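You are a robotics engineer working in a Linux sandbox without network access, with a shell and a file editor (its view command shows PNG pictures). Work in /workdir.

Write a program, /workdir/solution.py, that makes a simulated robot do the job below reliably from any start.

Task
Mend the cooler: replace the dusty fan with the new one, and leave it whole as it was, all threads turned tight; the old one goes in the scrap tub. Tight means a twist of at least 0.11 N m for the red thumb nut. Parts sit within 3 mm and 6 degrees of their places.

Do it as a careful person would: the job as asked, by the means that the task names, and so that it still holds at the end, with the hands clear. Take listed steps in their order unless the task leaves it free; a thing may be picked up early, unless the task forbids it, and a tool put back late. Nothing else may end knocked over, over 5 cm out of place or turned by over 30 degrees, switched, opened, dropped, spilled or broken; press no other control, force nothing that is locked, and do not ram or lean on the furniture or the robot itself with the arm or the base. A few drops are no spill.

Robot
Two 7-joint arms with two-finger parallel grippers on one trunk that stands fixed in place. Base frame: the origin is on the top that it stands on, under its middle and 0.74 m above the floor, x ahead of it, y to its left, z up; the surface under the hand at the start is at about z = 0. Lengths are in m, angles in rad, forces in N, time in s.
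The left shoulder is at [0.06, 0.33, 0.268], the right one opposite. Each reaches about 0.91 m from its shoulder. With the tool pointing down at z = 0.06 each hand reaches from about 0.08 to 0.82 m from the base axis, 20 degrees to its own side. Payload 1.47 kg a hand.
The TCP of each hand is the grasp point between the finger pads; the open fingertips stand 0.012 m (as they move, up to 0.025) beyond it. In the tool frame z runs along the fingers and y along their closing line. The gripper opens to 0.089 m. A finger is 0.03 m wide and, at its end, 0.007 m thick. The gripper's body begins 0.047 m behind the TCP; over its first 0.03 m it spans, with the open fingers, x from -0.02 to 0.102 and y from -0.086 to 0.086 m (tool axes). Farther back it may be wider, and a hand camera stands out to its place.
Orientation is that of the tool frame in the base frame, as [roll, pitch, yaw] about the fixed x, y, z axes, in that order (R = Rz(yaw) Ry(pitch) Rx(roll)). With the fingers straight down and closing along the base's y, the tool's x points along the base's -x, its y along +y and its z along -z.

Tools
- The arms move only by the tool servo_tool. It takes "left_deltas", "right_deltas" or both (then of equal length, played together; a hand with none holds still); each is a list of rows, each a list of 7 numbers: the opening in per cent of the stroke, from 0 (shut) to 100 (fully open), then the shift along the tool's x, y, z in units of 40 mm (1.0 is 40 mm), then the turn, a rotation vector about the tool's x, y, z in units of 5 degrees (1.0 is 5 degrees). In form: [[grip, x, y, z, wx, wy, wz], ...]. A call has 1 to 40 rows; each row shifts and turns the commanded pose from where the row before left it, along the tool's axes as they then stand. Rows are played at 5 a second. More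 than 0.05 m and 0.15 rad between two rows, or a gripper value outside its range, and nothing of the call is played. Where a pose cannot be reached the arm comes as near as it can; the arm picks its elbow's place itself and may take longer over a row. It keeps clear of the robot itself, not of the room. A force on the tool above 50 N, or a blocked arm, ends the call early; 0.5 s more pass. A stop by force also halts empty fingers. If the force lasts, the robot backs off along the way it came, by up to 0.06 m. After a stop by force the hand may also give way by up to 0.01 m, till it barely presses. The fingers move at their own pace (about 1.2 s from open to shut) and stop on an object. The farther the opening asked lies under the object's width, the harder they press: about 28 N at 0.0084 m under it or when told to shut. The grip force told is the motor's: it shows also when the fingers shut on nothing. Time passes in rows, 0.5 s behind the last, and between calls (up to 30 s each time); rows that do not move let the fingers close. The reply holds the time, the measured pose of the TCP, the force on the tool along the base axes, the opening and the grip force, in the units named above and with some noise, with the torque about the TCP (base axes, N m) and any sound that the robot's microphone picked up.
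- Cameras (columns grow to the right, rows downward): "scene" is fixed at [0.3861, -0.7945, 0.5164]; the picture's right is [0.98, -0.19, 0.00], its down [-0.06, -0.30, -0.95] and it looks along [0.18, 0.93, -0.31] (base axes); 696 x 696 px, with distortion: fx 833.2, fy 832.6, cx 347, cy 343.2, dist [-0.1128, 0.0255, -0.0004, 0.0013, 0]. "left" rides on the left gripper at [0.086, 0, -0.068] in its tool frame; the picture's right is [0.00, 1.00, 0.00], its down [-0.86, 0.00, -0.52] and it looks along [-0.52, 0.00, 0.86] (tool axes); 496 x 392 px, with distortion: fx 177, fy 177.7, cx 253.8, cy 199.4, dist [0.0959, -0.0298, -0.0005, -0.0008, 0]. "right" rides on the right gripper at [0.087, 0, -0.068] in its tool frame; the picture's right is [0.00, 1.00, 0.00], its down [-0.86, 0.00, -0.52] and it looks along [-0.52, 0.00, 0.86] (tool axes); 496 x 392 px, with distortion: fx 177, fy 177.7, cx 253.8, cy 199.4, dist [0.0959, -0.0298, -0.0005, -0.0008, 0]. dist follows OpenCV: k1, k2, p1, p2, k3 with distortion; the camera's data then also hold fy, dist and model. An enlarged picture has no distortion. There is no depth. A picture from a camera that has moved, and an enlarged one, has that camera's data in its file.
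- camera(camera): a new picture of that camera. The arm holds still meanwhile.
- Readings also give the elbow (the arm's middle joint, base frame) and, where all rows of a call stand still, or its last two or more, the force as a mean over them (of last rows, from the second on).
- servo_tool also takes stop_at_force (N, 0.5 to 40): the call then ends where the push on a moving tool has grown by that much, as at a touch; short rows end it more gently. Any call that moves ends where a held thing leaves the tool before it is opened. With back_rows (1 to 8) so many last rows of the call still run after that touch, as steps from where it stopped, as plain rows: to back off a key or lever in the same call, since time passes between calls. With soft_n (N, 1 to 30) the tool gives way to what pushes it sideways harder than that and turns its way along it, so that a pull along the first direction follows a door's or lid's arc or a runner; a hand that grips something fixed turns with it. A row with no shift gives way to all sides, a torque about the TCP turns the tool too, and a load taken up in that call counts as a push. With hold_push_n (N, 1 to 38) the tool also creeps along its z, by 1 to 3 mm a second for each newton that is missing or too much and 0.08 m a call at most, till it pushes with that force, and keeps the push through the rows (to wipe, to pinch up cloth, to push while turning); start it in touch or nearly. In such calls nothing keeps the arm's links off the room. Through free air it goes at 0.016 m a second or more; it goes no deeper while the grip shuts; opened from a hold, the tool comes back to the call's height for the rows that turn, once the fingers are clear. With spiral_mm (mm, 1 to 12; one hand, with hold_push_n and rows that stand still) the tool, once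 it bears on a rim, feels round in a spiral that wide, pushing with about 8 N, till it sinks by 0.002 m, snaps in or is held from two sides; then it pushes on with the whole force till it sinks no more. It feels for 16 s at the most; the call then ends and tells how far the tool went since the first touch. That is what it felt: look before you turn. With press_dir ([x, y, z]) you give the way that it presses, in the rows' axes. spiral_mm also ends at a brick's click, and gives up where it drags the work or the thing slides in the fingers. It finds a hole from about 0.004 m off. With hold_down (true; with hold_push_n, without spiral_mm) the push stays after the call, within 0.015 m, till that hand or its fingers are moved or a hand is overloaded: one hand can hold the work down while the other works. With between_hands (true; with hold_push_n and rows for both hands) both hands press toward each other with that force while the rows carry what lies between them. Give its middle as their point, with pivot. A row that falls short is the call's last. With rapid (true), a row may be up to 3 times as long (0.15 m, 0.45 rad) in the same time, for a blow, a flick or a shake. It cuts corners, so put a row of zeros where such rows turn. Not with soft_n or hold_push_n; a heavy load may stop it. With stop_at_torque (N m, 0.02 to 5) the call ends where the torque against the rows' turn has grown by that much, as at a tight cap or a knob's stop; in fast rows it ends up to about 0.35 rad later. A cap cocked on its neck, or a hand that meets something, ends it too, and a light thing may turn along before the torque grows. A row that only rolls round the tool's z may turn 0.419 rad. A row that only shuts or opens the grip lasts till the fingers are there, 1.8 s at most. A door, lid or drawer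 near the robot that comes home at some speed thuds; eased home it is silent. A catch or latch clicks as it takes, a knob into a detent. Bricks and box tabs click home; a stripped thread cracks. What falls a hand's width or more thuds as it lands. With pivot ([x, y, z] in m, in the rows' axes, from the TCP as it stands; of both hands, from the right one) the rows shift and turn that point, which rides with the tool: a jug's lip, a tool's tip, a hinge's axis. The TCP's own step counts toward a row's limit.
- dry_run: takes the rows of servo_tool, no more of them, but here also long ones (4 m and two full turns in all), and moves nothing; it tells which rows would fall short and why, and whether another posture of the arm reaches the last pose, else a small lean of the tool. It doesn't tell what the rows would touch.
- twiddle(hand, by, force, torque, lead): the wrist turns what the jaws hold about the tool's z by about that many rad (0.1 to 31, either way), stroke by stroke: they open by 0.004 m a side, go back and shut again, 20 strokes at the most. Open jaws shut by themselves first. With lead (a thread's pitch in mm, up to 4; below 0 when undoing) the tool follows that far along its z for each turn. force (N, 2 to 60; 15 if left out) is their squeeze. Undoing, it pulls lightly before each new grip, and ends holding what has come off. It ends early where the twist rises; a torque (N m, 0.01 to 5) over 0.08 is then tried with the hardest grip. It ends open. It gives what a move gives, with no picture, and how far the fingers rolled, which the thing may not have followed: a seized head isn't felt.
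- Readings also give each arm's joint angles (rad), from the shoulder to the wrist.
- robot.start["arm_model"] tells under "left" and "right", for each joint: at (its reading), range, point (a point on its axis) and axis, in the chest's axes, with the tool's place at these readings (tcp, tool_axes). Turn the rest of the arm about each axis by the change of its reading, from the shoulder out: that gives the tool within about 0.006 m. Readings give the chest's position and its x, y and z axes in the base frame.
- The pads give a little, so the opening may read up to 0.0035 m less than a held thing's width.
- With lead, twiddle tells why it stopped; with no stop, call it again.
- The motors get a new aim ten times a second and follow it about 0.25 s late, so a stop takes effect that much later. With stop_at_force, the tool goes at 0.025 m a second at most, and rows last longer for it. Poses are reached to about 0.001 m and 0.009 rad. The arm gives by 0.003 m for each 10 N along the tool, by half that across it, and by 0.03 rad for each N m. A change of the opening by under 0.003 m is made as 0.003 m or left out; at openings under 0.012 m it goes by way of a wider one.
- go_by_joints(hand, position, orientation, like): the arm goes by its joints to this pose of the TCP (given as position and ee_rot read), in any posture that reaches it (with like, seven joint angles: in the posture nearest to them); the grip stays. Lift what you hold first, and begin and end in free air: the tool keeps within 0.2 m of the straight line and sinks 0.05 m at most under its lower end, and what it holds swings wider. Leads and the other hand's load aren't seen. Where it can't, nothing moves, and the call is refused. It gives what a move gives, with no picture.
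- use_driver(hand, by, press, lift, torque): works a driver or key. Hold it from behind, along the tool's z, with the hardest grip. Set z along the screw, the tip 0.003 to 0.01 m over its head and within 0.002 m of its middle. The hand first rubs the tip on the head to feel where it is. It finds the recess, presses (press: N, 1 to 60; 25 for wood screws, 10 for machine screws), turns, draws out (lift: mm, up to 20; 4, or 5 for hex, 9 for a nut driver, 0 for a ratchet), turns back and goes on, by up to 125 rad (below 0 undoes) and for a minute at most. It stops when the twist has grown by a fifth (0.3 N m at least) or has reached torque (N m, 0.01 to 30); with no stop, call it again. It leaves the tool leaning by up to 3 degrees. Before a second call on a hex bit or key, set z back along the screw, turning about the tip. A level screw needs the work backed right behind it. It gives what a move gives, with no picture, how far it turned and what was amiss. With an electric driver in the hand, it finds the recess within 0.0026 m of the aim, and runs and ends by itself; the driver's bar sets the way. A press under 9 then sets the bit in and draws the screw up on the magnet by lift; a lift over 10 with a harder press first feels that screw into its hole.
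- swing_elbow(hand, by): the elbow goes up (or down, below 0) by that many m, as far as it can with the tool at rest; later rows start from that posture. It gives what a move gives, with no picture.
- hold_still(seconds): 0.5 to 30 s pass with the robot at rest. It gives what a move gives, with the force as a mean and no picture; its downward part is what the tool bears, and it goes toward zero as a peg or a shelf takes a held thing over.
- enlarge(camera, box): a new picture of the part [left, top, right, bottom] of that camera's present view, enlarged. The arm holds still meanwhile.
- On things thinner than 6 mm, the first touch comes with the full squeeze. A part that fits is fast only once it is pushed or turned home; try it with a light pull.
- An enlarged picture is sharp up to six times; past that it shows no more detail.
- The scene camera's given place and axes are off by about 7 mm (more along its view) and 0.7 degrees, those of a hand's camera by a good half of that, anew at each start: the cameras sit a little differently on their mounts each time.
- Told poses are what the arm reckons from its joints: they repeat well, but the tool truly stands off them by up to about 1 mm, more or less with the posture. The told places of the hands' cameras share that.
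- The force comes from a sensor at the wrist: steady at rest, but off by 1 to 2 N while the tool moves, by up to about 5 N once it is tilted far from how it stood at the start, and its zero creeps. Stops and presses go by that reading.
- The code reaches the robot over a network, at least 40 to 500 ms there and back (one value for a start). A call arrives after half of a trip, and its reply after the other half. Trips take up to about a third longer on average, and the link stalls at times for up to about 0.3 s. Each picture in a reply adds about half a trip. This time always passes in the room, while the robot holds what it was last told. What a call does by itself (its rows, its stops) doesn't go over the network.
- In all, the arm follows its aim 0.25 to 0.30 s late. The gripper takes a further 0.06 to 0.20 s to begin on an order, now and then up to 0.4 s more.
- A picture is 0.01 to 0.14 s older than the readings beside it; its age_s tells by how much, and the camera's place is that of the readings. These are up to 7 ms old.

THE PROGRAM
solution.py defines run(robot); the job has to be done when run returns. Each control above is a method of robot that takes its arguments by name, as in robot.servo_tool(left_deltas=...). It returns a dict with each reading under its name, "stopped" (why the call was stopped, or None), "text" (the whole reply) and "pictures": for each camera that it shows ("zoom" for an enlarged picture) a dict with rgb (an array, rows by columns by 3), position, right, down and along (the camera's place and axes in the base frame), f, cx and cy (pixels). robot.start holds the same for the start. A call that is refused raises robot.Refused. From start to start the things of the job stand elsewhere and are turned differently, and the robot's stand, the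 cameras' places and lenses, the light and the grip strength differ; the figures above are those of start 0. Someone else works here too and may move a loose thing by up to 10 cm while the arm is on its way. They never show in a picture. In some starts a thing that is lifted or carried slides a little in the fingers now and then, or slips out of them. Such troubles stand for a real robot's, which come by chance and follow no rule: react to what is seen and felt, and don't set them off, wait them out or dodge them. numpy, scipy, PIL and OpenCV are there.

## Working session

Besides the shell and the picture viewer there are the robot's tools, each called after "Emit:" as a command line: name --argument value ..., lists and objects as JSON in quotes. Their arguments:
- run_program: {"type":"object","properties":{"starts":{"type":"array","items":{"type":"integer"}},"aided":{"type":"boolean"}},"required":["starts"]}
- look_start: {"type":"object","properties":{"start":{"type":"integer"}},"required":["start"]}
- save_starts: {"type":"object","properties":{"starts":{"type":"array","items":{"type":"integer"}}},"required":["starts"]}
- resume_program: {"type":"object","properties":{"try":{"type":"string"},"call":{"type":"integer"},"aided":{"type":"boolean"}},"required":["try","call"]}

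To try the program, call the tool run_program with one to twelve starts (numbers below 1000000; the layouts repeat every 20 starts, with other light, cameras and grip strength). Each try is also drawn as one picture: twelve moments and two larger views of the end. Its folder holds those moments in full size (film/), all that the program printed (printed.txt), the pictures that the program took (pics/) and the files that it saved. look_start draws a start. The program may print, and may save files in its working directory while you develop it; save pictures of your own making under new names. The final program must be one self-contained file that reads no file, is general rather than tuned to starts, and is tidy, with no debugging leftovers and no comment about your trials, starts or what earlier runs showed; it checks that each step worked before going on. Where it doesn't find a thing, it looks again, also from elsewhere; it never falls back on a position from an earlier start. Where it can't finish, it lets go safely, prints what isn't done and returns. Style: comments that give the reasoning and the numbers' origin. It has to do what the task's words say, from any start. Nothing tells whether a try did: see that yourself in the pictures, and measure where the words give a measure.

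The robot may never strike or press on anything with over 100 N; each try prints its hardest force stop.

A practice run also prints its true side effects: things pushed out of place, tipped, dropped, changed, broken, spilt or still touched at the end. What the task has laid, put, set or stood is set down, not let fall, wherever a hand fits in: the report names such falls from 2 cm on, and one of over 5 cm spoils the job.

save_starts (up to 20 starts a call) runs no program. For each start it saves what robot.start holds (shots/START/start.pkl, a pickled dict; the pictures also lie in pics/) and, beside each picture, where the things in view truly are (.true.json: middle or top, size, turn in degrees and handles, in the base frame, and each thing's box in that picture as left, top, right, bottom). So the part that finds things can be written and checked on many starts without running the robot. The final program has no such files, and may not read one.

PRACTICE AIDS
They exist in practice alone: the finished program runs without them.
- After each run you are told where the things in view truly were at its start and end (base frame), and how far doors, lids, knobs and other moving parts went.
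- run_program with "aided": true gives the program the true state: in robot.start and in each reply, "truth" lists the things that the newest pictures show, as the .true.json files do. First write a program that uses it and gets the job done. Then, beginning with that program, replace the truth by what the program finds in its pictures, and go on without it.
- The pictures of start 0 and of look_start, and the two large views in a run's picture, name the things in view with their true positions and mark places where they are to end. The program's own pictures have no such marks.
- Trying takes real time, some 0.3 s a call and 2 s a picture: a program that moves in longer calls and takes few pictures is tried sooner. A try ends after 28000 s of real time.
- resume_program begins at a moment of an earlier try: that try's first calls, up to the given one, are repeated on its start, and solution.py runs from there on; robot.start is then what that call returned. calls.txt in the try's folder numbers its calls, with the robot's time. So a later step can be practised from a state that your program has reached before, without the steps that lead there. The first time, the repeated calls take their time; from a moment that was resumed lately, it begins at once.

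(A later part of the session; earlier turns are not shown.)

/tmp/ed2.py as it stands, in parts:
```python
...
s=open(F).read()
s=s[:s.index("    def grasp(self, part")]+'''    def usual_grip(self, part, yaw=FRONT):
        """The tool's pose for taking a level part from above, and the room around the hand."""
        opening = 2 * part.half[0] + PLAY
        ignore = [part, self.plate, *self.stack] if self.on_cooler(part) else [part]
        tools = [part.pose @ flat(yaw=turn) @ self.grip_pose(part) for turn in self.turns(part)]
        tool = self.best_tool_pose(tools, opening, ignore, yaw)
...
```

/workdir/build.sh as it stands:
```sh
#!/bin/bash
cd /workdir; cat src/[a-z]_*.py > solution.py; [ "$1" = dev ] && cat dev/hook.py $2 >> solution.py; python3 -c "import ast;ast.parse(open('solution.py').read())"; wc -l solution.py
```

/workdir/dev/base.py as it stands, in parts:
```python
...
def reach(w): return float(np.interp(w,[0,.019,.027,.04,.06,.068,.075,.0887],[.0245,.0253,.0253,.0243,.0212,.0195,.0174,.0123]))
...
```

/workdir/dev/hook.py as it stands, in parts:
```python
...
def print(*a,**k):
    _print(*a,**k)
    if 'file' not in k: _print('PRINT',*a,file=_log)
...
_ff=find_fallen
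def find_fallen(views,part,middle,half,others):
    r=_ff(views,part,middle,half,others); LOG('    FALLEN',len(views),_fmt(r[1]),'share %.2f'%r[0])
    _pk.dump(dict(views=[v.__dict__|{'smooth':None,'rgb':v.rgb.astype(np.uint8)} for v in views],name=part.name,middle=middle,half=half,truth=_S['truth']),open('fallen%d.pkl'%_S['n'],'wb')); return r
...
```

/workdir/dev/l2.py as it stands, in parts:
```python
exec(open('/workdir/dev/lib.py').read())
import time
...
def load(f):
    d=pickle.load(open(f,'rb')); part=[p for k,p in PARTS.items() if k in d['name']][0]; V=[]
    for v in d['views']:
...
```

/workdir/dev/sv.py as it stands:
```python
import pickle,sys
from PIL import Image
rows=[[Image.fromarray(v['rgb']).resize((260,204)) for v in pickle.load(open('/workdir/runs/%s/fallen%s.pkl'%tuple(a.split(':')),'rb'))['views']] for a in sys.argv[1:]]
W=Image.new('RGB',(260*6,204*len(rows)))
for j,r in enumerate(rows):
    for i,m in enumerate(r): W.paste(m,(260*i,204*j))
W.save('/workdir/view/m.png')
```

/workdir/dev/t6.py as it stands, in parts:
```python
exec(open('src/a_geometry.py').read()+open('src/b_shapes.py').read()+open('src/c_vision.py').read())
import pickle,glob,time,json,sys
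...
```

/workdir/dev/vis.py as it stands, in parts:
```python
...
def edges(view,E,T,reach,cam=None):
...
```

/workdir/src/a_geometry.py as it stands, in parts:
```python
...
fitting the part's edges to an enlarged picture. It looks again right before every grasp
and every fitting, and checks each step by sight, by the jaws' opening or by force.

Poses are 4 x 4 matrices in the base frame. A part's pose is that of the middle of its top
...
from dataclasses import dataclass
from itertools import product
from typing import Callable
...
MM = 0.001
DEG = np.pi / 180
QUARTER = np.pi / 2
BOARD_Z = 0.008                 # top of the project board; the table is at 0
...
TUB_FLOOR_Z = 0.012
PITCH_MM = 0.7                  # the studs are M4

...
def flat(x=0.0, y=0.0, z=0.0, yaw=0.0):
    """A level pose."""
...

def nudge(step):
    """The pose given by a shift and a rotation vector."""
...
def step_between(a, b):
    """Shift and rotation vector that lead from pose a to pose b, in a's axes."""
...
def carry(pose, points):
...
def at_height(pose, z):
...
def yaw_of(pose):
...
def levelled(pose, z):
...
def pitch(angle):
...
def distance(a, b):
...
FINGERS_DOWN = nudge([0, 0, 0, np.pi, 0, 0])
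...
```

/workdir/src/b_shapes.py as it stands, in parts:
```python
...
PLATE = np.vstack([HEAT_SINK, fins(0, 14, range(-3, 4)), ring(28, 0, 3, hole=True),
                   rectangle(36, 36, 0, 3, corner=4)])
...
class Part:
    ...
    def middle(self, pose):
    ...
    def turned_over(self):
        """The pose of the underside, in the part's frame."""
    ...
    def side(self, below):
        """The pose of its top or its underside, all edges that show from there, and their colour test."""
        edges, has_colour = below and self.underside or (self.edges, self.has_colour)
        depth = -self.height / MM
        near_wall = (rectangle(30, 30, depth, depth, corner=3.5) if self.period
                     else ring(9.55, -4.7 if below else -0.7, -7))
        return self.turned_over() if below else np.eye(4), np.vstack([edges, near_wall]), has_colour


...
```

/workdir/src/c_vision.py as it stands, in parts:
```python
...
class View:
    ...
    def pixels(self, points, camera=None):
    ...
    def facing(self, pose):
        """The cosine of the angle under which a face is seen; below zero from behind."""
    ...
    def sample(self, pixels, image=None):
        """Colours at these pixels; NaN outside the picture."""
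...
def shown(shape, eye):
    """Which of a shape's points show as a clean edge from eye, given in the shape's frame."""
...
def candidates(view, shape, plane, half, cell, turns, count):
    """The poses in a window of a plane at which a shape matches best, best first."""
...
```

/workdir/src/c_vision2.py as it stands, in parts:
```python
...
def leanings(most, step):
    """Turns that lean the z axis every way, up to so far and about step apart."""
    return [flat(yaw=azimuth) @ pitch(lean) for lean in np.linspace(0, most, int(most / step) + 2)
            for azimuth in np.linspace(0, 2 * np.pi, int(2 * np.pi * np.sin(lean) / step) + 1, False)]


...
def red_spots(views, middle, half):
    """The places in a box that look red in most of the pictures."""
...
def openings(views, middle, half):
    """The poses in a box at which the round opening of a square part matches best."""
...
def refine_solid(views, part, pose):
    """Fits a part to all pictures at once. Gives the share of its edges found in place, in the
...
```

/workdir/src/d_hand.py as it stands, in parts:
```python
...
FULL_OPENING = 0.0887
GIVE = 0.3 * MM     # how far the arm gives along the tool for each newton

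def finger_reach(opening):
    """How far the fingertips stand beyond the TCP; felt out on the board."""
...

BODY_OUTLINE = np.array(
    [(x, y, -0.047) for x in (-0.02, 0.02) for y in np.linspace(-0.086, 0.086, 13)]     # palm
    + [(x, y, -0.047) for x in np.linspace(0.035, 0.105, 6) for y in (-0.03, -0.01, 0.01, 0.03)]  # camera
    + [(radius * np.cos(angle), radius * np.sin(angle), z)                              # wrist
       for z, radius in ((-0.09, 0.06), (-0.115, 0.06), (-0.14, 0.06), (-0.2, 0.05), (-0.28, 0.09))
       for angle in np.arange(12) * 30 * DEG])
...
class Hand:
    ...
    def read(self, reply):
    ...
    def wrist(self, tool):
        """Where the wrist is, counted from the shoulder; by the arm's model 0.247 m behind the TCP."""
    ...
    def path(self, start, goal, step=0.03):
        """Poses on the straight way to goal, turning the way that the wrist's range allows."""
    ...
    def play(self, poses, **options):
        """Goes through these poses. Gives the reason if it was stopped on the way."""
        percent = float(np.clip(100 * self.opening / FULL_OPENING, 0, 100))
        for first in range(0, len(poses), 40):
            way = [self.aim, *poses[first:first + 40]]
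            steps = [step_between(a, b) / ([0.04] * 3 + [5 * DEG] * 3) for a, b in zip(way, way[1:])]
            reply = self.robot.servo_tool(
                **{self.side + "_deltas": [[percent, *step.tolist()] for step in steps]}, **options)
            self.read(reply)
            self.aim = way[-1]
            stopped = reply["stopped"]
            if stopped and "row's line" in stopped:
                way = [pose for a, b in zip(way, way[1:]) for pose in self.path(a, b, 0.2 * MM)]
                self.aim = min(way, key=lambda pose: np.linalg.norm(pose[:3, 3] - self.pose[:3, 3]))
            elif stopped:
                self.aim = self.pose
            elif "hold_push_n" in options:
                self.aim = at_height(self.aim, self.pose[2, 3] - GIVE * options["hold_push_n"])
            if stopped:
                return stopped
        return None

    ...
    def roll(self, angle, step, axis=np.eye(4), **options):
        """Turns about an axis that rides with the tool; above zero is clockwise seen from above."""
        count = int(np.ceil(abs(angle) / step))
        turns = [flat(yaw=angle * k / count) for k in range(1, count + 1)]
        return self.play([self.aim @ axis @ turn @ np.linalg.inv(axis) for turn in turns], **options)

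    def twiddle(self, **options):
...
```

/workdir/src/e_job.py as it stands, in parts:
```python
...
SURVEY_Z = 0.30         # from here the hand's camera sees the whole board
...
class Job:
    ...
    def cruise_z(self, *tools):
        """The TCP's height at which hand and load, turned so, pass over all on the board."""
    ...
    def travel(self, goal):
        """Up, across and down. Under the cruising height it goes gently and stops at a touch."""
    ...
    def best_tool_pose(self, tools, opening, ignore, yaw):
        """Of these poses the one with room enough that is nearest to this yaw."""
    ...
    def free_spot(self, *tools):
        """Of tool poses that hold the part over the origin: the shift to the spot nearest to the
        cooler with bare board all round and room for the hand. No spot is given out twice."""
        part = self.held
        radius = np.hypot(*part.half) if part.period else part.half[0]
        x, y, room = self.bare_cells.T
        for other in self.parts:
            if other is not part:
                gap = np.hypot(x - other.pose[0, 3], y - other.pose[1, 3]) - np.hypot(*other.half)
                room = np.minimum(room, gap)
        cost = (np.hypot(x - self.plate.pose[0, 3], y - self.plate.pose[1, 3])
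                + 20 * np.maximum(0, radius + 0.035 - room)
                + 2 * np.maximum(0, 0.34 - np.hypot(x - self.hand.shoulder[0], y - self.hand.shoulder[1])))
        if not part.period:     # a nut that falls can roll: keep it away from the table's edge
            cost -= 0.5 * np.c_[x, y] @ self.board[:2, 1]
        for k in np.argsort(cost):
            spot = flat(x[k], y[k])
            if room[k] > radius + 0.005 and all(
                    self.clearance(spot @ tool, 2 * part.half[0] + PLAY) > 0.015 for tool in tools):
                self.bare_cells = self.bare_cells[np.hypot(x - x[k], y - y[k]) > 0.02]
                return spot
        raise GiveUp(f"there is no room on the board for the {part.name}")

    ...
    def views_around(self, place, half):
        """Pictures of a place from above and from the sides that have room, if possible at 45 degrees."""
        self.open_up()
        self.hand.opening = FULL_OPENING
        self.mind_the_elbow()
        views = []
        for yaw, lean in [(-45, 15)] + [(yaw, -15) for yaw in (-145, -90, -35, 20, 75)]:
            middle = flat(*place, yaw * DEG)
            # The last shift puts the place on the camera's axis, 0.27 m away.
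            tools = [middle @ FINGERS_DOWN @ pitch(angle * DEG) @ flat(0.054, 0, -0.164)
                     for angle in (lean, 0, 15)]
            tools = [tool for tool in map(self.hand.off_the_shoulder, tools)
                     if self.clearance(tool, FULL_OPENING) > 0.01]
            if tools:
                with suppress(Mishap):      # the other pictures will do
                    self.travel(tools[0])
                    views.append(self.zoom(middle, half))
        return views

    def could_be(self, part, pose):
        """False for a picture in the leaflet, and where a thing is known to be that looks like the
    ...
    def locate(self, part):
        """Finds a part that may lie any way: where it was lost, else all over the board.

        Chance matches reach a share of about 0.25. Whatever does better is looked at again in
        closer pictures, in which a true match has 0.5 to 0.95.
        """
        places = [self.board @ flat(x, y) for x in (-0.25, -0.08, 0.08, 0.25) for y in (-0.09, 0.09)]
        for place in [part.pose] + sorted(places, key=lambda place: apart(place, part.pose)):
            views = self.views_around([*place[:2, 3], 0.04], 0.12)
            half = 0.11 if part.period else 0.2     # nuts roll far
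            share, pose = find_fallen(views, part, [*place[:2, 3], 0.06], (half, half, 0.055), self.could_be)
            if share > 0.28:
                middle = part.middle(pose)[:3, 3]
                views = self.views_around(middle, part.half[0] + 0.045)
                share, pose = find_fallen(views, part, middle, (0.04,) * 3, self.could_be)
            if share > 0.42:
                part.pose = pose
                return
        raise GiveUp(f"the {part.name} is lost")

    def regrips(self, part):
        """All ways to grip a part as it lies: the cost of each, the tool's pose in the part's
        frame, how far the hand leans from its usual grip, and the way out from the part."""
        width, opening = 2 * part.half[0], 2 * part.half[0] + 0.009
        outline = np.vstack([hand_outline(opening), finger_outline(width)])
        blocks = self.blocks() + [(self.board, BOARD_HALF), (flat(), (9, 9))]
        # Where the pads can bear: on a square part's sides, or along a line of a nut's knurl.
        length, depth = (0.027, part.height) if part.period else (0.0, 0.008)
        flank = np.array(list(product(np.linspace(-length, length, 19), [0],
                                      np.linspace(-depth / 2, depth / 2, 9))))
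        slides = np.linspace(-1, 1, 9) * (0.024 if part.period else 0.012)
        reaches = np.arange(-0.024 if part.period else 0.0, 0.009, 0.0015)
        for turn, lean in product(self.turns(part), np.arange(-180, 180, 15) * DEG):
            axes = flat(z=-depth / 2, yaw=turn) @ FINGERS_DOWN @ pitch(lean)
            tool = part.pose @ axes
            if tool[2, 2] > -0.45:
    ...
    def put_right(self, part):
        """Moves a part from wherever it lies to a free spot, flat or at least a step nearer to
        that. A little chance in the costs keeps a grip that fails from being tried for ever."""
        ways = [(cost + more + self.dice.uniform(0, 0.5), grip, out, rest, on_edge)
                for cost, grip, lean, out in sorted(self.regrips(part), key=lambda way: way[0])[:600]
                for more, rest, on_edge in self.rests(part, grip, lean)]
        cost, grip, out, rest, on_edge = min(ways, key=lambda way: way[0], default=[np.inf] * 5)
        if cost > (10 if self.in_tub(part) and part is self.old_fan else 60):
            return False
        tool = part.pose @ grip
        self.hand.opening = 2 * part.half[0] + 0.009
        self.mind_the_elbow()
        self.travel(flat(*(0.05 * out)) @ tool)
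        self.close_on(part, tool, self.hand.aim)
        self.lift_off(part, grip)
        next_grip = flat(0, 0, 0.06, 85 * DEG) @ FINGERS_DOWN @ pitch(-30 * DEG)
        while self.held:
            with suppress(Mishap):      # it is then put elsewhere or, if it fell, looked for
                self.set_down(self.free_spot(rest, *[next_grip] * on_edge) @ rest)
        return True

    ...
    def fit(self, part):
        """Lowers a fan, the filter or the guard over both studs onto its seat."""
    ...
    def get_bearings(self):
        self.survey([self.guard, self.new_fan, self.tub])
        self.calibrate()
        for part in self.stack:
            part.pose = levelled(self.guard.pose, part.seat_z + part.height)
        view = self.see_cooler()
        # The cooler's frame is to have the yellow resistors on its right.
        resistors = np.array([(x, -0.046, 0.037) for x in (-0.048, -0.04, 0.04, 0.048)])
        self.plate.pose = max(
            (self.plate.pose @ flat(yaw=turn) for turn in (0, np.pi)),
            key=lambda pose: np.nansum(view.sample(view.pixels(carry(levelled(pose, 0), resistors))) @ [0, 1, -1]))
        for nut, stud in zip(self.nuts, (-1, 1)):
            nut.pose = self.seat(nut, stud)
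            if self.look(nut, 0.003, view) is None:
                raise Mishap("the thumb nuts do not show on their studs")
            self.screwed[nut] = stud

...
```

```bash
cd /workdir; cp -r src src_bak_035; python3 - <<'E'
import sys; sys.path.insert(0,'dev'); from ed import *
cut('src/c_vision2.py','def find_fallen',None,'''def find_fallen(views, part, middle, half, could_be, hints=()):
    """The best match for a part that lies any way within a box: its share and its pose."""
    if len(views) < 2:
        return 0.0, None
    if part.period:
        sides = [part.side(below) for below in ((False, True) if part.underside else (False,))]
        turns = np.arange(0, 90, 5) * DEG
        starts = [pose @ np.linalg.inv(face) for plane in openings(views, middle, half)
                  for view in sorted(views, key=lambda view: -view.facing(plane))[:2]
                  for face, shape, _ in sides
                  for pose in candidates(view, shape, plane, 0.004, 1.5 * MM, turns, 1)]
    else:
        spots = [(x, y, z) for x, y, z in red_spots(views, middle, half)
                 if could_be(part, flat(x, y, max(z, BOARD_Z) + part.height))]
        starts = [flat(*spot) @ turn @ flat(z=part.height / 2)
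                  for spot in spots[:3] for turn in leanings(np.pi, 35 * DEG)]
    starts += hints

    # A fit can lock on to a neighbouring edge, or have the part the wrong way up, so the best
    # ones are shaken and fitted anew. A nut is turned over about the middle of its head.
    steps = np.diag([0, 0, 0.004, 0.14, 0.14, 0.1])[2:]
    shakes = [np.eye(4), *map(nudge, steps), *map(nudge, -steps)]
    if part.underside:
        shakes.append(part.turned_over() if part.period else flat(z=-NUT_HEAD) @ FINGERS_DOWN)
    best = []
    for _ in range(3):
        fits, best = best + [refine_solid(views, part, pose) for pose in starts], []
        for share, pose in sorted(fits, key=lambda fit: -fit[0]):
            if pose[2, 2] < 0 and part.underside is None:
                pose = pose @ part.turned_over()
            if could_be(part, pose) and all(distance(pose, kept) > 2 * MM for _, kept in best):
                best.append((share, pose))
        starts = [pose @ shake for _, pose in best[:3] for shake in shakes]
    return best[0] if best else (0.0, None)
''')
sub('src/a_geometry.py',("PITCH_MM = 0.7 ","NUT_HEAD = 0.008                # height of a nut's knurled head; its collar adds 4 mm\nPITCH_MM = 0.7 "))
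sub('src/e_job.py',
("share, pose = find_fallen(views, part, middle, (0.04,) * 3, self.could_be)","share, pose = find_fallen(views, part, middle, (0.04,) * 3, self.could_be, [pose])"),
("(0.027, part.height) if part.period else (0.0, 0.008)","(0.027, part.height) if part.period else (0.0, NUT_HEAD)"),
('''            tools = [middle @ FINGERS_DOWN @ pitch(angle * DEG) @ flat(0.054, 0, -0.164)
                     for angle in (lean, 0, 15)]
''','''            tools = [flat(*-back * self.board[:2, 1]) @ middle @ FINGERS_DOWN @ pitch(angle * DEG)
                     @ flat(0.054, 0, -0.164) for back in (0, 0.05, 0.1) for angle in (lean, 0, 15)]
'''),
("            # The last shift puts the place on the camera's axis, 0.27 m away.\n","            # The last shift puts the place on the camera's axis, 0.27 m away; the first one\n            # stands back from the leaflet.\n"))
sub('dev/hook.py',("def find_fallen(views,part,middle,half,others):\n    r=_ff(views,part,middle,half,others)","def find_fallen(views,part,middle,half,others,hints=()):\n    r=_ff(views,part,middle,half,others,hints)"))
E
cat > dev/l4.py <<'E'
# offline: re-run wide->close pairs with the true could_be of the run's state
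exec(open('/workdir/dev/l2.py').read())
run=sys.argv[1]; ns=[int(a) for a in sys.argv[2:]]
for n in ns:
    st=max((f for f in glob.glob(f'/workdir/runs/{run}/state*.pkl') if int(f.split('state')[1][:-4])<=n),key=lambda f:int(f.split('state')[1][:-4]))
    S=pickle.load(open(st,'rb')); d,part,V=load(f'/workdir/runs/{run}/fallen{n}.pkl')
    j=Job.__new__(Job); j.board=S['board']; j.plate=Part('c',PLATE,0,0,np.pi,0,0); j.plate.pose=S['poses']['cooler']
    j.parts=[]
    for k,p in S['poses'].items():
        if k in('cooler',d['name']): continue
        q=Part(k,0,0,0,0 if 'nut' in k else np.pi if 'tub' in k else QUARTER,0,0); q.pose=p; j.parts.append(q)
    t0=time.time(); s,p=find_fallen(V,part,d['middle'],d['half'],j.could_be,[last] if d['half'][0]<0.05 and 'last' in globals() and last is not None else [])
    last=p; key='nut' if 'nut' in d['name'] else d['name']
    tr=[t for t in d['truth'] if key in t['name'] and 'centre' in t]
    if p is None: print(n,'None'); continue
    t=min(tr,key=lambda t:np.linalg.norm(part.middle(p)[:3,3]-t['centre']))
    print(n,len(V),'%.2f e%.1f t%d/%d %.0fs'%(s,np.linalg.norm(part.middle(p)[:3,3]-t['centre'])*1e3,np.degrees(np.arccos(p[2,2])),t['tilt'],time.time()-t0),flush=True)
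E
python3 dev/l4.py 035_start18 525 539 605 619 637 650 675 689 701 715 741 753 765 779 & python3 dev/l4.py 035_start16 195 209 221 235 247 259 351 363 375 404 416 | sed 's/^/   16: /'; wait
```

```text
525 6 0.83 e1.3 t0/180 20s
539 6 0.95 e0.5 t0/180 13s
605 6 0.69 e0.5 t178/180 4s
619 6 0.59 e0.3 t177/180 5s
637 6 0.66 e0.8 t179/180 4s
   16: 195 6 0.80 e0.9 t179/180 5s
   16: 209 6 0.70 e0.7 t179/180 8s
   16: 221 6 0.83 e0.6 t179/180 3s
   16: 235 6 0.71 e0.6 t179/180 5s
   16: 247 6 0.35 e26.1 t24/180 5s
   16: 259 6 0.71 e0.6 t179/180 4s
   16: 351 None
   16: 363 6 0.54 e2.6 t177/180 5s
   16: 375 6 0.72 e0.5 t178/180 4s
   16: 404 6 0.68 e0.7 t91/90 5s
   16: 416 6 0.76 e0.5 t88/90 5s
650 6 0.55 e0.8 t177/180 5s
675 6 0.39 e38.5 t108/0 7s
689 6 0.00 e37.7 t113/0 2s
701 6 0.75 e0.8 t178/180 5s
715 6 0.69 e0.5 t178/180 5s
741 None
753 None
765 6 0.76 e0.8 t179/180 5s
779 6 0.70 e0.1 t178/180 3s
```

```bash
cd /workdir; python3 - <<'E'
import pickle,numpy as np
np.set_printoptions(precision=3,suppress=True)
for r,ns in (('035_start18',(650,675,689,701,741,753,765)),('035_start16',(247,259,351,363))):
  for n in ns:
    d=pickle.load(open(f'runs/{r}/fallen{n}.pkl','rb')); print(r,n,np.array(d['middle']),[(t['centre'],t['tilt']) for t in d['truth'] if 'nut' in t['name'] and 'centre' in t])
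E
python3 dev/sv.py 035_start18:675 035_start18:741
```

```text
035_start18 650 [0.652 0.476 0.014] [([0.512, 0.31, 0.1], 0), ([0.652, 0.477, 0.014], 180)]
035_start18 675 [0.399 0.266 0.06 ] [([0.512, 0.31, 0.1], 0), ([0.399, 0.266, 0.014], 180)]
035_start18 689 [0.52  0.278 0.08 ] [([0.512, 0.31, 0.1], 0), ([0.399, 0.266, 0.014], 180)]
035_start18 701 [0.436 0.308 0.06 ] [([0.512, 0.31, 0.1], 0), ([0.399, 0.266, 0.014], 180)]
035_start18 741 [0.381 0.193 0.06 ] [([0.512, 0.31, 0.1], 0), ([0.382, 0.149, 0.014], 180)]
035_start18 753 [0.319 0.185 0.06 ] [([0.512, 0.31, 0.1], 0), ([0.382, 0.149, 0.014], 180)]
035_start18 765 [0.436 0.308 0.06 ] [([0.512, 0.31, 0.1], 0), ([0.382, 0.149, 0.014], 180)]
035_start16 247 [0.419 0.04  0.06 ] [([0.482, 0.267, 0.014], 180), ([0.58, 0.325, 0.1], 0)]
035_start16 259 [0.485 0.243 0.025] [([0.482, 0.267, 0.014], 180), ([0.58, 0.325, 0.1], 0)]
035_start16 351 [0.539 0.16  0.06 ] [([0.45, 0.242, 0.014], 180), ([0.58, 0.325, 0.1], 0)]
035_start16 363 [0.292 0.167 0.06 ] [([0.45, 0.242, 0.014], 180), ([0.58, 0.325, 0.1], 0)]
```

View /workdir/view/m.png

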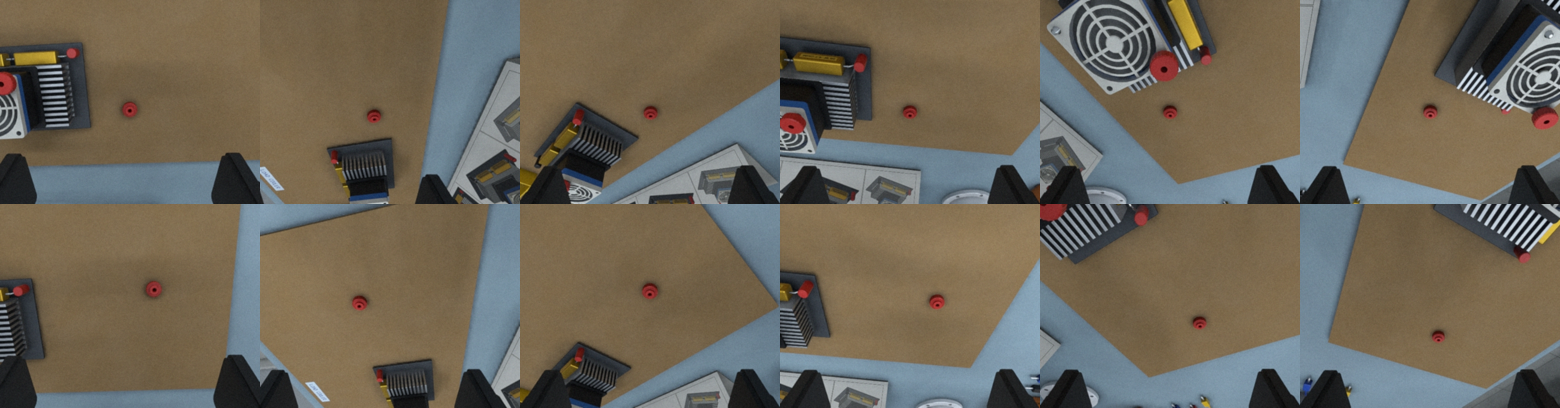

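```bash
cd /workdir; cat > dev/l5.py <<'E'
src=open('/workdir/dev/l4.py').read().split("    t0=time.time()")[0]
exec(src+'''
    sp=red_spots(V,d['middle'],d['half']); print(n,[(np.round(s,3),j.could_be(part,flat(s[0],s[1],max(s[2],BOARD_Z)+part.height))) for s in sp])
    t=[t for t in d['truth'] if 'nut' in t['name'] and t['centre'][2]<0.05][0]; c=np.array(t['centre'])
    print([np.round(v.sample(v.pixels(c[None]+[[0.007,0,0.002]]))[0]) for v in V])
    p=flat(*c)@FINGERS_DOWN@flat(z=0.006); s,q=refine_solid(V,part,p); print(s,q[:3,3],q[2,2],j.could_be(part,q))
''')
E
python3 dev/l5.py 035_start18 675 741
```

```text
675 [(array([0.399, 0.266, 0.009], dtype=float32), True), (array([0.498, 0.263, 0.027], dtype=float32), False), (array([0.51 , 0.311, 0.099], dtype=float32), False), (array([0.321, 0.455, 0.054], dtype=float32), False), (array([0.519, 0.278, 0.078], dtype=float32), True), (array([0.447, 0.23 , 0.075], dtype=float32), True)]
[array([130.,  44.,  44.], dtype=float32), array([147.,  46.,  45.], dtype=float32), array([125.,  33.,  33.], dtype=float32), array([117.,  32.,  33.], dtype=float32), array([128.,  40.,  41.], dtype=float32), array([149.,  62.,  64.], dtype=float32)]
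0.7727226088858803 [0.3995 0.2659 0.0079] -0.9999222273568886 True
741 [(array([0.381, 0.148, 0.009], dtype=float32), True), (array([0.498, 0.262, 0.027], dtype=float32), False)]
[array([132.,  46.,  49.], dtype=float32), array([168.,  60.,  58.], dtype=float32), array([137.,  43.,  43.], dtype=float32), array([142.,  41.,  41.], dtype=float32), array([126.,  41.,  41.], dtype=float32), array([148.,  61.,  60.], dtype=float32)]
0.7787323491454812 [0.3823 0.1489 0.0075] -0.9998225139882966 True
```

```bash
cd /workdir; python3 - <<'E'
import sys; sys.path.insert(0,'dev'); from ed import *
sub('src/c_vision2.py',('''        starts = [flat(*spot) @ turn @ flat(z=part.height / 2)
                  for spot in spots[:3] for turn in leanings(np.pi, 35 * DEG)]
''','''        # What lies under a nut looks red from all sides too, so a spot may be some way too low.
        starts = [flat(x, y, z + dz) @ turn @ flat(z=part.height / 2) for x, y, z in spots[:3]
                  for dz in (0, 0.005) for turn in leanings(np.pi, 35 * DEG)]
'''))
E
python3 dev/l4.py 035_start18 605 619 637 650 675 701 715 741 753 765 779 & python3 dev/l4.py 035_start16 51 57 72 76 87 91 195 209 221 235 259 363 375 404 416 | sed 's/^/   16: /'; wait
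```

```text
605 6 0.69 e0.5 t178/180 5s
619 6 0.59 e0.3 t177/180 6s
637 6 0.66 e0.8 t179/180 5s
650 6 0.55 e0.8 t177/180 6s
675 6 0.80 e0.5 t179/180 11s
701 6 0.76 e0.8 t178/180 8s
715 6 0.69 e0.5 t178/180 10s
741 6 0.78 e0.7 t178/180 5s
753 6 0.80 e0.4 t179/180 5s
765 6 0.76 e0.8 t179/180 9s
779 6 0.70 e0.1 t178/180 6s
   16: 51 6 0.53 e2.8 t149/90 5s
   16: 57 3 0.54 e13.9 t39/90 4s
   16: 72 3 0.45 e4.7 t64/90 3s
   16: 76 2 0.68 e3.4 t91/90 2s
   16: 87 3 0.44 e4.7 t27/90 3s
   16: 91 2 0.70 e3.4 t91/90 2s
   16: 195 6 0.80 e0.9 t179/180 5s
   16: 209 6 0.69 e0.7 t179/180 10s
   16: 221 6 0.83 e0.6 t179/180 5s
   16: 235 6 0.72 e0.6 t179/180 10s
   16: 259 6 0.71 e0.6 t179/180 6s
   16: 363 6 0.54 e2.6 t177/180 8s
   16: 375 6 0.72 e0.5 t178/180 6s
   16: 404 6 0.68 e0.7 t91/90 8s
   16: 416 6 0.76 e0.5 t88/90 7s
```

```bash
cd /workdir; awk 'length>100{print FILENAME":"FNR":"length": "$0}' src/*.py; ./build.sh; python3 -m pyflakes solution.py 2>&1 | head; python3 - <<'E'
import re,collections
s=open('/workdir/solution.py').read()
for n in set(re.findall(r'def (\w+)',s))|set(re.findall(r'^([A-Z_]+) =',s,re.M)):
    if len(re.findall(r'\b'+n+r'\b',s))<2: print('unused',n)
E
```

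```text
src/b_shapes.py:122:105:         return np.vstack([carry(face, edges[:, :3]) for face, edges, _ in map(self.side, (False, True))])
src/b_shapes.py:129:106:         """The pose of its top or its underside, all edges that show from there, and their colour test."""
src/c_vision.py:127:103:     counts = np.isfinite(profile).all((1, 2)) & shown(shape, carry(np.linalg.inv(pose), camera[:3, 3]))
src/c_vision.py:138:101:     offset = across[pick[1]] + 0.25 * (before - after) / np.minimum(before - 2 * peak + after, -1e-6)
src/c_vision2.py:8:102:     axes = [m + np.arange(-round(h / cell), round(h / cell) + 1) * cell for m, h in zip(middle, half)]
src/c_vision2.py:15:102:             for azimuth in np.linspace(0, 2 * np.pi, int(2 * np.pi * np.sin(lean) / step) + 1, False)]
src/d_hand.py:17:101:     out = np.interp(back, [0, 0.018, 0.035, 0.055], [0.007, 0.011, 0.024, 0.03]) * (np.arange(9) > 0)
src/d_hand.py:18:104:     return np.array([(x, side * (opening / 2 + o), finger_reach(opening) - b) for b, o in zip(back, out)
src/d_hand.py:24:106:     + [(x, y, -0.047) for x in np.linspace(0.035, 0.105, 6) for y in (-0.03, -0.01, 0.01, 0.03)]  # camera
src/d_hand.py:43:105:         self.shoulder = np.add(robot.start["chest position"], robot.start["arm_model"][side]["point"][0])
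src/d_hand.py:61:103:         """Where the wrist is, counted from the shoulder; by the arm's model 0.247 m behind the TCP."""
src/d_hand.py:89:101:         count = int(max(np.linalg.norm(shift) / step, (abs(turn) + np.linalg.norm(lean)) / 0.13)) + 1
src/d_hand.py:101:101:             steps = [step_between(a, b) / ([0.04] * 3 + [5 * DEG] * 3) for a, b in zip(way, way[1:])]
src/d_hand.py:148:101:         return self.play([self.aim @ axis @ turn @ np.linalg.inv(axis) for turn in turns], **options)
src/e_job.py:70:106:         cruise = self.cruise_z(*[pose for a, b in zip([hand.aim, *way], way) for pose in hand.path(a, b)])
src/e_job.py:123:103:         """The least gap between the hand in this pose and the known things or the end of its reach."""
src/e_job.py:184:102:         self.travel(at_height(self.board @ flat(along, across, 0, -QUARTER), SURVEY_Z) @ FINGERS_DOWN)
src/e_job.py:323:102:         for drop, tip in [(0, 0), (0.004, 0)] + [(0.002, a * DEG) for a in (-8, 8, -16, 16, -26, 26)]:
src/e_job.py:393:102:         """Lifts a gripped part slowly past the studs; if it jams, the cooler is not to come along."""
src/e_job.py:425:102:         return self.best_tool_pose(tools, 2 * self.held.half[0] + 0.01, ignore, yaw_of(self.hand.aim))
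src/e_job.py:455:107:                 + 2 * np.maximum(0, 0.34 - np.hypot(x - self.hand.shoulder[0], y - self.hand.shoulder[1])))
src/e_job.py:515:106:         """Pictures of a place from above and from the sides that have room, if possible at 45 degrees."""
src/e_job.py:541:105:         alike = [other.pose for other in self.parts if other is not part and other.period == part.period]
src/e_job.py:556:101:         places = [self.board @ flat(x, y) for x in (-0.25, -0.08, 0.08, 0.25) for y in (-0.09, 0.09)]
src/e_job.py:560:109:             share, pose = find_fallen(views, part, [*place[:2, 3], 0.06], (half, half, 0.055), self.could_be)
src/e_job.py:623:109:                 foot, tips, body = ((points @ tool[2, :3]).min() for points in (hull, fingers, BODY_OUTLINE))
src/e_job.py:634:101:                 for cost, grip, lean, out in sorted(self.regrips(part), key=lambda way: way[0])[:600]
src/e_job.py:823:115:             key=lambda pose: np.nansum(view.sample(view.pixels(carry(levelled(pose, 0), resistors))) @ [0, 1, -1]))
1694 solution.py
python3.13: No module named pyflakes
```

```bash
cd /workdir; python3 - <<'E'
import sys; sys.path.insert(0,'dev'); from ed import *
sub('src/a_geometry.py',
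('''and every fitting, and checks each step by sight, by the jaws' opening or by force.
''','''and every fitting, and checks each step by sight, by the jaws' opening or by force. A part
that slips from the fingers is searched for, laid flat again, and the step is done anew.
'''))
sub('src/b_shapes.py',
('''        return np.vstack([carry(face, edges[:, :3]) for face, edges, _ in map(self.side, (False, True))])
''','''        sides = [self.side(below) for below in (False, True)]
        return np.vstack([carry(face, edges[:, :3]) for face, edges, _ in sides])
'''),
('''        """The pose of its top or its underside, all edges that show from there, and their colour test."""''','''        """The pose of its top or underside, the edges that show from there, and its colour test."""'''),
('''        return self.turned_over() if below else np.eye(4), np.vstack([edges, near_wall]), has_colour
''','''        face = self.turned_over() if below else np.eye(4)
        return face, np.vstack([edges, near_wall]), has_colour
'''))
sub('src/c_vision.py',
('''    counts = np.isfinite(profile).all((1, 2)) & shown(shape, carry(np.linalg.inv(pose), camera[:3, 3]))
''','''    eye = carry(np.linalg.inv(pose), camera[:3, 3])
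    counts = np.isfinite(profile).all((1, 2)) & shown(shape, eye)
'''),
('''    offset = across[pick[1]] + 0.25 * (before - after) / np.minimum(before - 2 * peak + after, -1e-6)
    offset = np.where(weight > 0, offset, 0)
''','''    # A parabola through the three slopes places the edge between the half-pixel samples.
    between = 0.25 * (before - after) / np.minimum(before - 2 * peak + after, -1e-6)
    offset = np.where(weight > 0, across[pick[1]] + between, 0)
'''))
sub('src/c_vision2.py',
('''    axes = [m + np.arange(-round(h / cell), round(h / cell) + 1) * cell for m, h in zip(middle, half)]
''','''    counts = [round(h / cell) for h in half]
    axes = [m + np.arange(-n, n + 1) * cell for m, n in zip(middle, counts)]
'''),
('''    return [flat(yaw=azimuth) @ pitch(lean) for lean in np.linspace(0, most, int(most / step) + 2)
            for azimuth in np.linspace(0, 2 * np.pi, int(2 * np.pi * np.sin(lean) / step) + 1, False)]
''','''    turns = []
    for lean in np.linspace(0, most, int(most / step) + 2):
        count = int(2 * np.pi * np.sin(lean) / step) + 1
        turns += [flat(yaw=2 * np.pi * k / count) @ pitch(lean) for k in range(count)]
    return turns
'''))
sub('src/d_hand.py',
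('''    out = np.interp(back, [0, 0.018, 0.035, 0.055], [0.007, 0.011, 0.024, 0.03]) * (np.arange(9) > 0)
    return np.array([(x, side * (opening / 2 + o), finger_reach(opening) - b) for b, o in zip(back, out)
                     for x in np.linspace(-0.015, 0.015, 5) for side in (-1, 1)])
''','''    out = np.interp(back, [0, 0.018, 0.035, 0.055], [0.007, 0.011, 0.024, 0.03])
    out[0] = 0      # the tip's inner edge
    return np.array([(x, side * y, z) for y, z in zip(opening / 2 + out, finger_reach(opening) - back)
                     for x in np.linspace(-0.015, 0.015, 5) for side in (-1, 1)])
'''.replace("    return np.array([(x, side * y, z) for y, z in zip(opening / 2 + out, finger_reach(opening) - back)\n","    return np.array([(x, side * y, z)\n                     for y, z in zip(opening / 2 + out, finger_reach(opening) - back)\n")),
('''BODY_OUTLINE = np.array(
    [(x, y, -0.047) for x in (-0.02, 0.02) for y in np.linspace(-0.086, 0.086, 13)]     # palm
    + [(x, y, -0.047) for x in np.linspace(0.035, 0.105, 6) for y in (-0.03, -0.01, 0.01, 0.03)]  # camera
    + [(radius * np.cos(angle), radius * np.sin(angle), z)                              # wrist
''','''# Points on the palm, the camera's bracket and the wrist.
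BODY_OUTLINE = np.array(
    [(x, y, -0.047) for x in (-0.02, 0.02) for y in np.linspace(-0.086, 0.086, 13)]
    + [(x, y, -0.047) for x in np.linspace(0.035, 0.105, 6) for y in (-0.03, -0.01, 0.01, 0.03)]
    + [(radius * np.cos(angle), radius * np.sin(angle), z)
'''),
('''        self.shoulder = np.add(robot.start["chest position"], robot.start["arm_model"][side]["point"][0])
''','''        first_joint = robot.start["arm_model"][side]["point"][0]
        self.shoulder = np.add(robot.start["chest position"], first_joint)
'''),
('''"""Where the wrist is, counted from the shoulder; by the arm's model 0.247 m behind the TCP."""''','''"""The wrist's place from the shoulder; by the arm's model it is 0.247 m behind the TCP."""'''),
('''        count = int(max(np.linalg.norm(shift) / step, (abs(turn) + np.linalg.norm(lean)) / 0.13)) + 1
''','''        angle = abs(turn) + np.linalg.norm(lean)
        count = int(max(np.linalg.norm(shift) / step, angle / 0.13)) + 1
'''),
('''            steps = [step_between(a, b) / ([0.04] * 3 + [5 * DEG] * 3) for a, b in zip(way, way[1:])]
            reply = self.robot.servo_tool(
                **{self.side + "_deltas": [[percent, *step.tolist()] for step in steps]}, **options)
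''','''            rows = [[percent, *(step_between(a, b) / ROW_UNITS).tolist()] for a, b in pairwise(way)]
            reply = self.robot.servo_tool(**{self.side + "_deltas": rows}, **options)
'''),
('''                way = [pose for a, b in zip(way, way[1:]) for pose in self.path(a, b, 0.2 * MM)]
                self.aim = min(way, key=lambda pose: np.linalg.norm(pose[:3, 3] - self.pose[:3, 3]))
''','''                # After such a stop the robot's aim stays on the line that it was following.
                way = [pose for a, b in pairwise(way) for pose in self.path(a, b, 0.2 * MM)]
                self.aim = min(way, key=lambda pose: distance(pose, self.pose))
'''),
('''GIVE = 0.3 * MM     # how far''','''ROW_UNITS = [0.04] * 3 + [5 * DEG] * 3
GIVE = 0.3 * MM     # how far'''),
('''        turns = [flat(yaw=angle * k / count) for k in range(1, count + 1)]
        return self.play([self.aim @ axis @ turn @ np.linalg.inv(axis) for turn in turns], **options)
''','''        return self.play([self.aim @ axis @ flat(yaw=angle * k / count) @ np.linalg.inv(axis)
                          for k in range(1, count + 1)], **options)
'''))
sub('src/a_geometry.py',("from itertools import product","from itertools import pairwise, product"))
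sub('src/e_job.py',
('''        cruise = self.cruise_z(*[pose for a, b in zip([hand.aim, *way], way) for pose in hand.path(a, b)])
''','''        passed = [pose for a, b in pairwise([hand.aim, *way]) for pose in hand.path(a, b)]
        cruise = self.cruise_z(*passed)
'''),
('''"""The least gap between the hand in this pose and the known things or the end of its reach."""''','''"""The least gap from the hand in this pose to a known thing or to the end of its reach."""'''),
('''        self.travel(at_height(self.board @ flat(along, across, 0, -QUARTER), SURVEY_Z) @ FINGERS_DOWN)
''','''        place = self.board @ flat(along, across, 0, -QUARTER)
        self.travel(at_height(place, SURVEY_Z) @ FINGERS_DOWN)
'''),
('''        for drop, tip in [(0, 0), (0.004, 0)] + [(0.002, a * DEG) for a in (-8, 8, -16, 16, -26, 26)]:
            plane = expected @ nudge([0, 0, -drop, 0, tip, 0])
''','''        for drop, tip in [(0, 0), (0.004, 0), *product([0.002], (-8, 8, -16, 16, -26, 26))]:
            plane = expected @ nudge([0, 0, -drop, 0, tip * DEG, 0])
'''),
('''"""Lifts a gripped part slowly past the studs; if it jams, the cooler is not to come along."""''','''"""Lifts a gripped part slowly past the studs, and stops if it jams on them."""'''),
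('''        return self.best_tool_pose(tools, 2 * self.held.half[0] + 0.01, ignore, yaw_of(self.hand.aim))
''','''        opening = 2 * self.held.half[0] + 0.01
        return self.best_tool_pose(tools, opening, ignore, yaw_of(self.hand.aim))
'''),
('''        cost = (np.hypot(x - self.plate.pose[0, 3], y - self.plate.pose[1, 3])
                + 20 * np.maximum(0, radius + 0.035 - room)
                + 2 * np.maximum(0, 0.34 - np.hypot(x - self.hand.shoulder[0], y - self.hand.shoulder[1])))
''','''        from_shoulder = np.hypot(x - self.hand.shoulder[0], y - self.hand.shoulder[1])
        cost = (np.hypot(x - self.plate.pose[0, 3], y - self.plate.pose[1, 3])
                + 20 * np.maximum(0, radius + 0.035 - room)
                + 2 * np.maximum(0, 0.34 - from_shoulder))
'''),
('''"""Pictures of a place from above and from the sides that have room, if possible at 45 degrees."""''','''"""Pictures of a place from above and from all sides, at 45 degrees where there is room."""'''),
('''        alike = [other.pose for other in self.parts if other is not part and other.period == part.period]
''','''        alike = [other.pose for other in self.parts
                 if other is not part and other.period == part.period]
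'''),
('''        places = [self.board @ flat(x, y) for x in (-0.25, -0.08, 0.08, 0.25) for y in (-0.09, 0.09)]
''','''        places = [self.board @ flat(*xy) for xy in product((-0.25, -0.08, 0.08, 0.25), (-0.09, 0.09))]
'''.replace("        places = [self.board @ flat(*xy) for xy in product((-0.25, -0.08, 0.08, 0.25), (-0.09, 0.09))]\n","        places = [self.board @ flat(x, y)\n                  for x in (-0.25, -0.08, 0.08, 0.25) for y in (-0.09, 0.09)]\n        half = 0.11 if part.period else 0.2     # nuts roll far\n")),
('''            half = 0.11 if part.period else 0.2     # nuts roll far
            share, pose = find_fallen(views, part, [*place[:2, 3], 0.06], (half, half, 0.055), self.could_be)
''','''            middle = [*place[:2, 3], 0.06]
            share, pose = find_fallen(views, part, middle, (half, half, 0.055), self.could_be)
'''),
('''                foot, tips, body = ((points @ tool[2, :3]).min() for points in (hull, fingers, BODY_OUTLINE))
''','''                foot, tips, body = ((points @ tool[2, :3]).min()
                                    for points in (hull, fingers, BODY_OUTLINE))
'''),
('''        ways = [(cost + more + self.dice.uniform(0, 0.5), grip, out, rest, on_edge)
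                for cost, grip, lean, out in sorted(self.regrips(part), key=lambda way: way[0])[:600]
''','''        grips = sorted(self.regrips(part), key=lambda way: way[0])[:600]
        ways = [(cost + more + self.dice.uniform(0, 0.5), grip, out, rest, on_edge)
                for cost, grip, lean, out in grips
'''),
('''        self.plate.pose = max(
            (self.plate.pose @ flat(yaw=turn) for turn in (0, np.pi)),
            key=lambda pose: np.nansum(view.sample(view.pixels(carry(levelled(pose, 0), resistors))) @ [0, 1, -1]))
''','''
        def yellowness(pose):
            colours = view.sample(view.pixels(carry(levelled(pose, 0), resistors)))
            return np.nansum(colours[:, 1] - colours[:, 2])

        self.plate.pose = max(self.plate.pose, self.plate.pose @ flat(yaw=np.pi), key=yellowness)
'''))
E
awk 'length>100{print FILENAME":"FNR":"length": "$0}' src/*.py; for f in src/*.py; do echo $f; head -3 $f | cut -c1-30 | cat -A | cut -c1-40; tail -1 $f | cut -c1-30; done; grep -n "row's line" -r runs/035_start0/log.txt | head -2 | cut -c1-400
```

```text
src/a_geometry.py
"""Mend the cooler: swap its d$
$
The cooler is a stack on two s$
    return np.array(gaps)
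src/b_shapes.py
$
# ----------------------------$
# A shape is a list of points $

src/c_vision.py
$
# ----------------------------$
$

src/c_vision2.py
$
$
# ----------------------------$
    return best[0] if best els
src/d_hand.py
$
# ----------------------------$
$

src/e_job.py
$
# ----------------------------$
$
        print(f"The hand is no
144:  #64 t268 servo n11 {'stop_at_force': 6} p=[0.431, 0.1926, 0.0579] r=[-179.8   -0.2 -103.7] F=[-0.4, 0.5, 1.4] Mz=0.01 w=0.0281 g=0.2 J=[ 19   1   0  31 -83] stopped in row 10 (left hand): the force on the tool changed by as much as was asked; the commanded pose now lies on the row's line, as far along as the tool got
203:  #97 t341 servo n11 {'stop_at_force': 6} p=[0.4311, 0.1916, 0.0573] r=[-179.9    0.4 -103.8] F=[-0.3, 0.3, 2.4] Mz=0.02 w=0.0281 g=0.1 J=[ 19   1  -1  31 -82] stopped in row 10 (left hand): the force on the tool changed by as much as was asked; the commanded pose now lies on the row's line, as far along as the tool got
```

```bash
cd /workdir; printf '\n' >> src/a_geometry.py; sed -i '1d' src/c_vision2.py; printf '\n' >> src/c_vision2.py; printf '\n' >> src/c_vision.py; ./build.sh; python3 - <<'E'
import re
s=open('/workdir/solution.py').read()
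for m in re.finditer(r'(\n*)# -{60,} (\w.*)',s): print(len(m.group(1))-1,m.group(2))
E
grep -n "" runs/035_start18/log.txt | sed -n '/CALIBRATE/,/agree/p' | grep -v "off \[" | head -48 | cut -c1-150 | grep "see\|CALIB\|PRINT\|->"
```

```text
1723 solution.py
2 poses
2 shapes
2 vision
3 fallen parts
2 the hand
2 the job
-1 moving
-1 looking
-1 taking and leaving
-1 what has fallen
-1 the studs
-1 the whole
23:CALIBRATE
27:    see finger guard [0.86] (0.5156 0.3449 0.0952 y47.7 t0.6) ERR [ 4.6 -1.1  1.7] yaw -0.3 tilt 0
28:    see finger guard [0.86] (0.5156 0.3449 0.0952 y47.7 t0.6) ERR [ 4.6 -1.1  1.7] yaw -0.3 tilt 0
29:    see finger guard [0.86] (0.5156 0.3449 0.0952 y47.7 t0.5) ERR [ 4.6 -1.1  1.7] yaw -0.3 tilt 0
33:    see finger guard []
34:    see finger guard [0.85] (0.5154 0.3450 0.0955 y47.7 t0.4) ERR [ 4.5 -1.   2. ] yaw -0.3 tilt 0
35:    see finger guard [0.84] (0.5154 0.3450 0.0955 y47.7 t0.3) ERR [ 4.5 -1.   2. ] yaw -0.3 tilt 0
39:    see finger guard [0.67] (0.5106 0.3417 0.0951 y50.8 t0.3) ERR [-0.4 -4.3  1.6] yaw 2.8 tilt 0
40:    see finger guard [0.84] (0.5106 0.3417 0.0951 y47.8 t0.3) ERR [-0.4 -4.3  1.6] yaw -0.2 tilt 0
41:    see finger guard [0.84] (0.5106 0.3417 0.0951 y47.8 t0.3) ERR [-0.4 -4.3  1.6] yaw -0.2 tilt 0
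45:    see finger guard [0.84] (0.5152 0.3444 0.0947 y47.8 t0.2) ERR [ 4.2 -1.6  1.2] yaw -0.2 tilt 0
46:    see finger guard [0.83] (0.5152 0.3444 0.0947 y47.8 t0.2) ERR [ 4.2 -1.6  1.2] yaw -0.2 tilt 0
47:    see finger guard [0.84] (0.5152 0.3444 0.0948 y47.7 t0.2) ERR [ 4.2 -1.6  1.3] yaw -0.3 tilt 0
51:    see finger guard []
52:    see finger guard [0.87] (0.5123 0.3494 0.0951 y47.8 t0.1) ERR [1.3 3.4 1.6] yaw -0.2 tilt 0
53:    see finger guard [0.87] (0.5123 0.3494 0.0951 y47.8 t0.1) ERR [1.3 3.4 1.6] yaw -0.2 tilt 0
54:PRINT Trying again: the views of the guard do not agree.
67:CALIBRATE
71:    see finger guard [0.86] (0.5154 0.3448 0.0952 y47.7 t0.2) ERR [ 4.4 -1.2  1.7] yaw -0.3 tilt 0
72:    see finger guard [0.85] (0.5154 0.3448 0.0952 y47.8 t0.1) ERR [ 4.4 -1.2  1.7] yaw -0.2 tilt 0
73:    see finger guard [0.85] (0.5154 0.3448 0.0952 y47.8 t0.1) ERR [ 4.4 -1.2  1.7] yaw -0.2 tilt 0
77:    see finger guard []
78:    see finger guard [0.86] (0.5152 0.3448 0.0952 y47.7 t0.2) ERR [ 4.2 -1.2  1.7] yaw -0.3 tilt 0
79:    see finger guard [0.87] (0.5152 0.3448 0.0952 y47.7 t0.2) ERR [ 4.2 -1.2  1.7] yaw -0.3 tilt 0
83:    see finger guard []
84:    see finger guard [0.86] (0.5105 0.3418 0.0949 y47.8 t0.3) ERR [-0.5 -4.2  1.4] yaw -0.2 tilt 0
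85:    see finger guard [0.86] (0.5105 0.3418 0.0949 y47.8 t0.3) ERR [-0.5 -4.2  1.4] yaw -0.2 tilt 0
89:    see finger guard [0.83] (0.5154 0.3446 0.0950 y47.8 t0.2) ERR [ 4.4 -1.4  1.5] yaw -0.2 tilt 0
90:    see finger guard [0.83] (0.5154 0.3446 0.0950 y47.8 t0.2) ERR [ 4.4 -1.4  1.5] yaw -0.2 tilt 0
91:    see finger guard [0.83] (0.5154 0.3446 0.0950 y47.8 t0.2) ERR [ 4.4 -1.4  1.5] yaw -0.2 tilt 0
```

```bash
cd /workdir; sed -i '$d' src/c_vision.py; sed -n 20,26p runs/035_start18/log.txt | cut -c1-160; ls runs/035_start18/pics | head -40 | tr '\n' ' '; grep -h -A0 "do not agree" runs/0[23]*/log.txt | wc -l; grep -h "^CALIBRATE" runs/0[23]*/log.txt | wc -l;  sed -n 95,101p runs/035_start18/log.txt | cut -c1-160
```

```text
    see scrap tub []
  #10 enlarge {'camera': 'left', 'box': [0, 0, 231, 239]}
    see scrap tub [0.98, 0.59] (0.7106 0.4377 0.0372 y46.7 t0.0) ERR [ 4.6 -1.3  1.2] yaw 0.7 tilt 0
CALIBRATE
  #11 t22 servo n6  p=[0.4655, 0.3901, 0.2202] r=[179.9  -0.1 -41.9] F=[0.0, -0.2, -0.1] Mz=0.0 w=0.0888 g=0.1 J=[-16   7   2  61 -52] 
      off [ 0.3 -0.1  0.2] [-0.1  0.1 -0.1]
  #12 enlarge {'camera': 'left', 'box': [191, 38, 317, 165]}
000_left.json 000_left.png 000_right.json 000_right.png 000_scene.json 000_scene.png 007_left.json 007_left.png 009_zoom.json 009_zoom.png 010_zoom.json 010_zoom.png 012_zoom.json 012_zoom.png 015_zoom.json 015_zoom.png 017_zoom.json 017_zoom.png 020_zoom.json 020_zoom.png 022_zoom.json 022_zoom.png 025_zoom.json 025_zoom.png 027_zoom.json 027_zoom.png 028_zoom.json 028_zoom.png 030_zoom.json 030_zoom.png 033_zoom.json 033_zoom.png 035_zoom.json 035_zoom.png 038_zoom.json 038_zoom.png 040_zoom.json 040_zoom.png 043_zoom.json 043_zoom.png 1
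43
    see finger guard [0.87] (0.5124 0.3494 0.0950 y47.8 t0.1) ERR [1.4 3.4 1.5] yaw -0.2 tilt 0
    see finger guard [0.87] (0.5124 0.3495 0.0951 y47.8 t0.1) ERR [1.4 3.5 1.6] yaw -0.2 tilt 0
    see finger guard [0.87] (0.5124 0.3495 0.0951 y47.8 t0.0) ERR [1.4 3.5 1.6] yaw -0.2 tilt 0
   -> [ 1.6596  2.2707  2.5433 -0.0746  0.0815  0.1211]
SEE_COOLER
  #35 t65 servo n14  p=[0.4608, 0.3913, 0.1343] r=[-179.9   -0.1  -42.3] F=[0.0, 0.1, 0.2] Mz=0.0 w=0.0888 g=0.0 J=[ -2  -6  -1  46 -51] 
      off [-0.3 -0.1  0. ] [ 0.1  0.1 -0. ]
```

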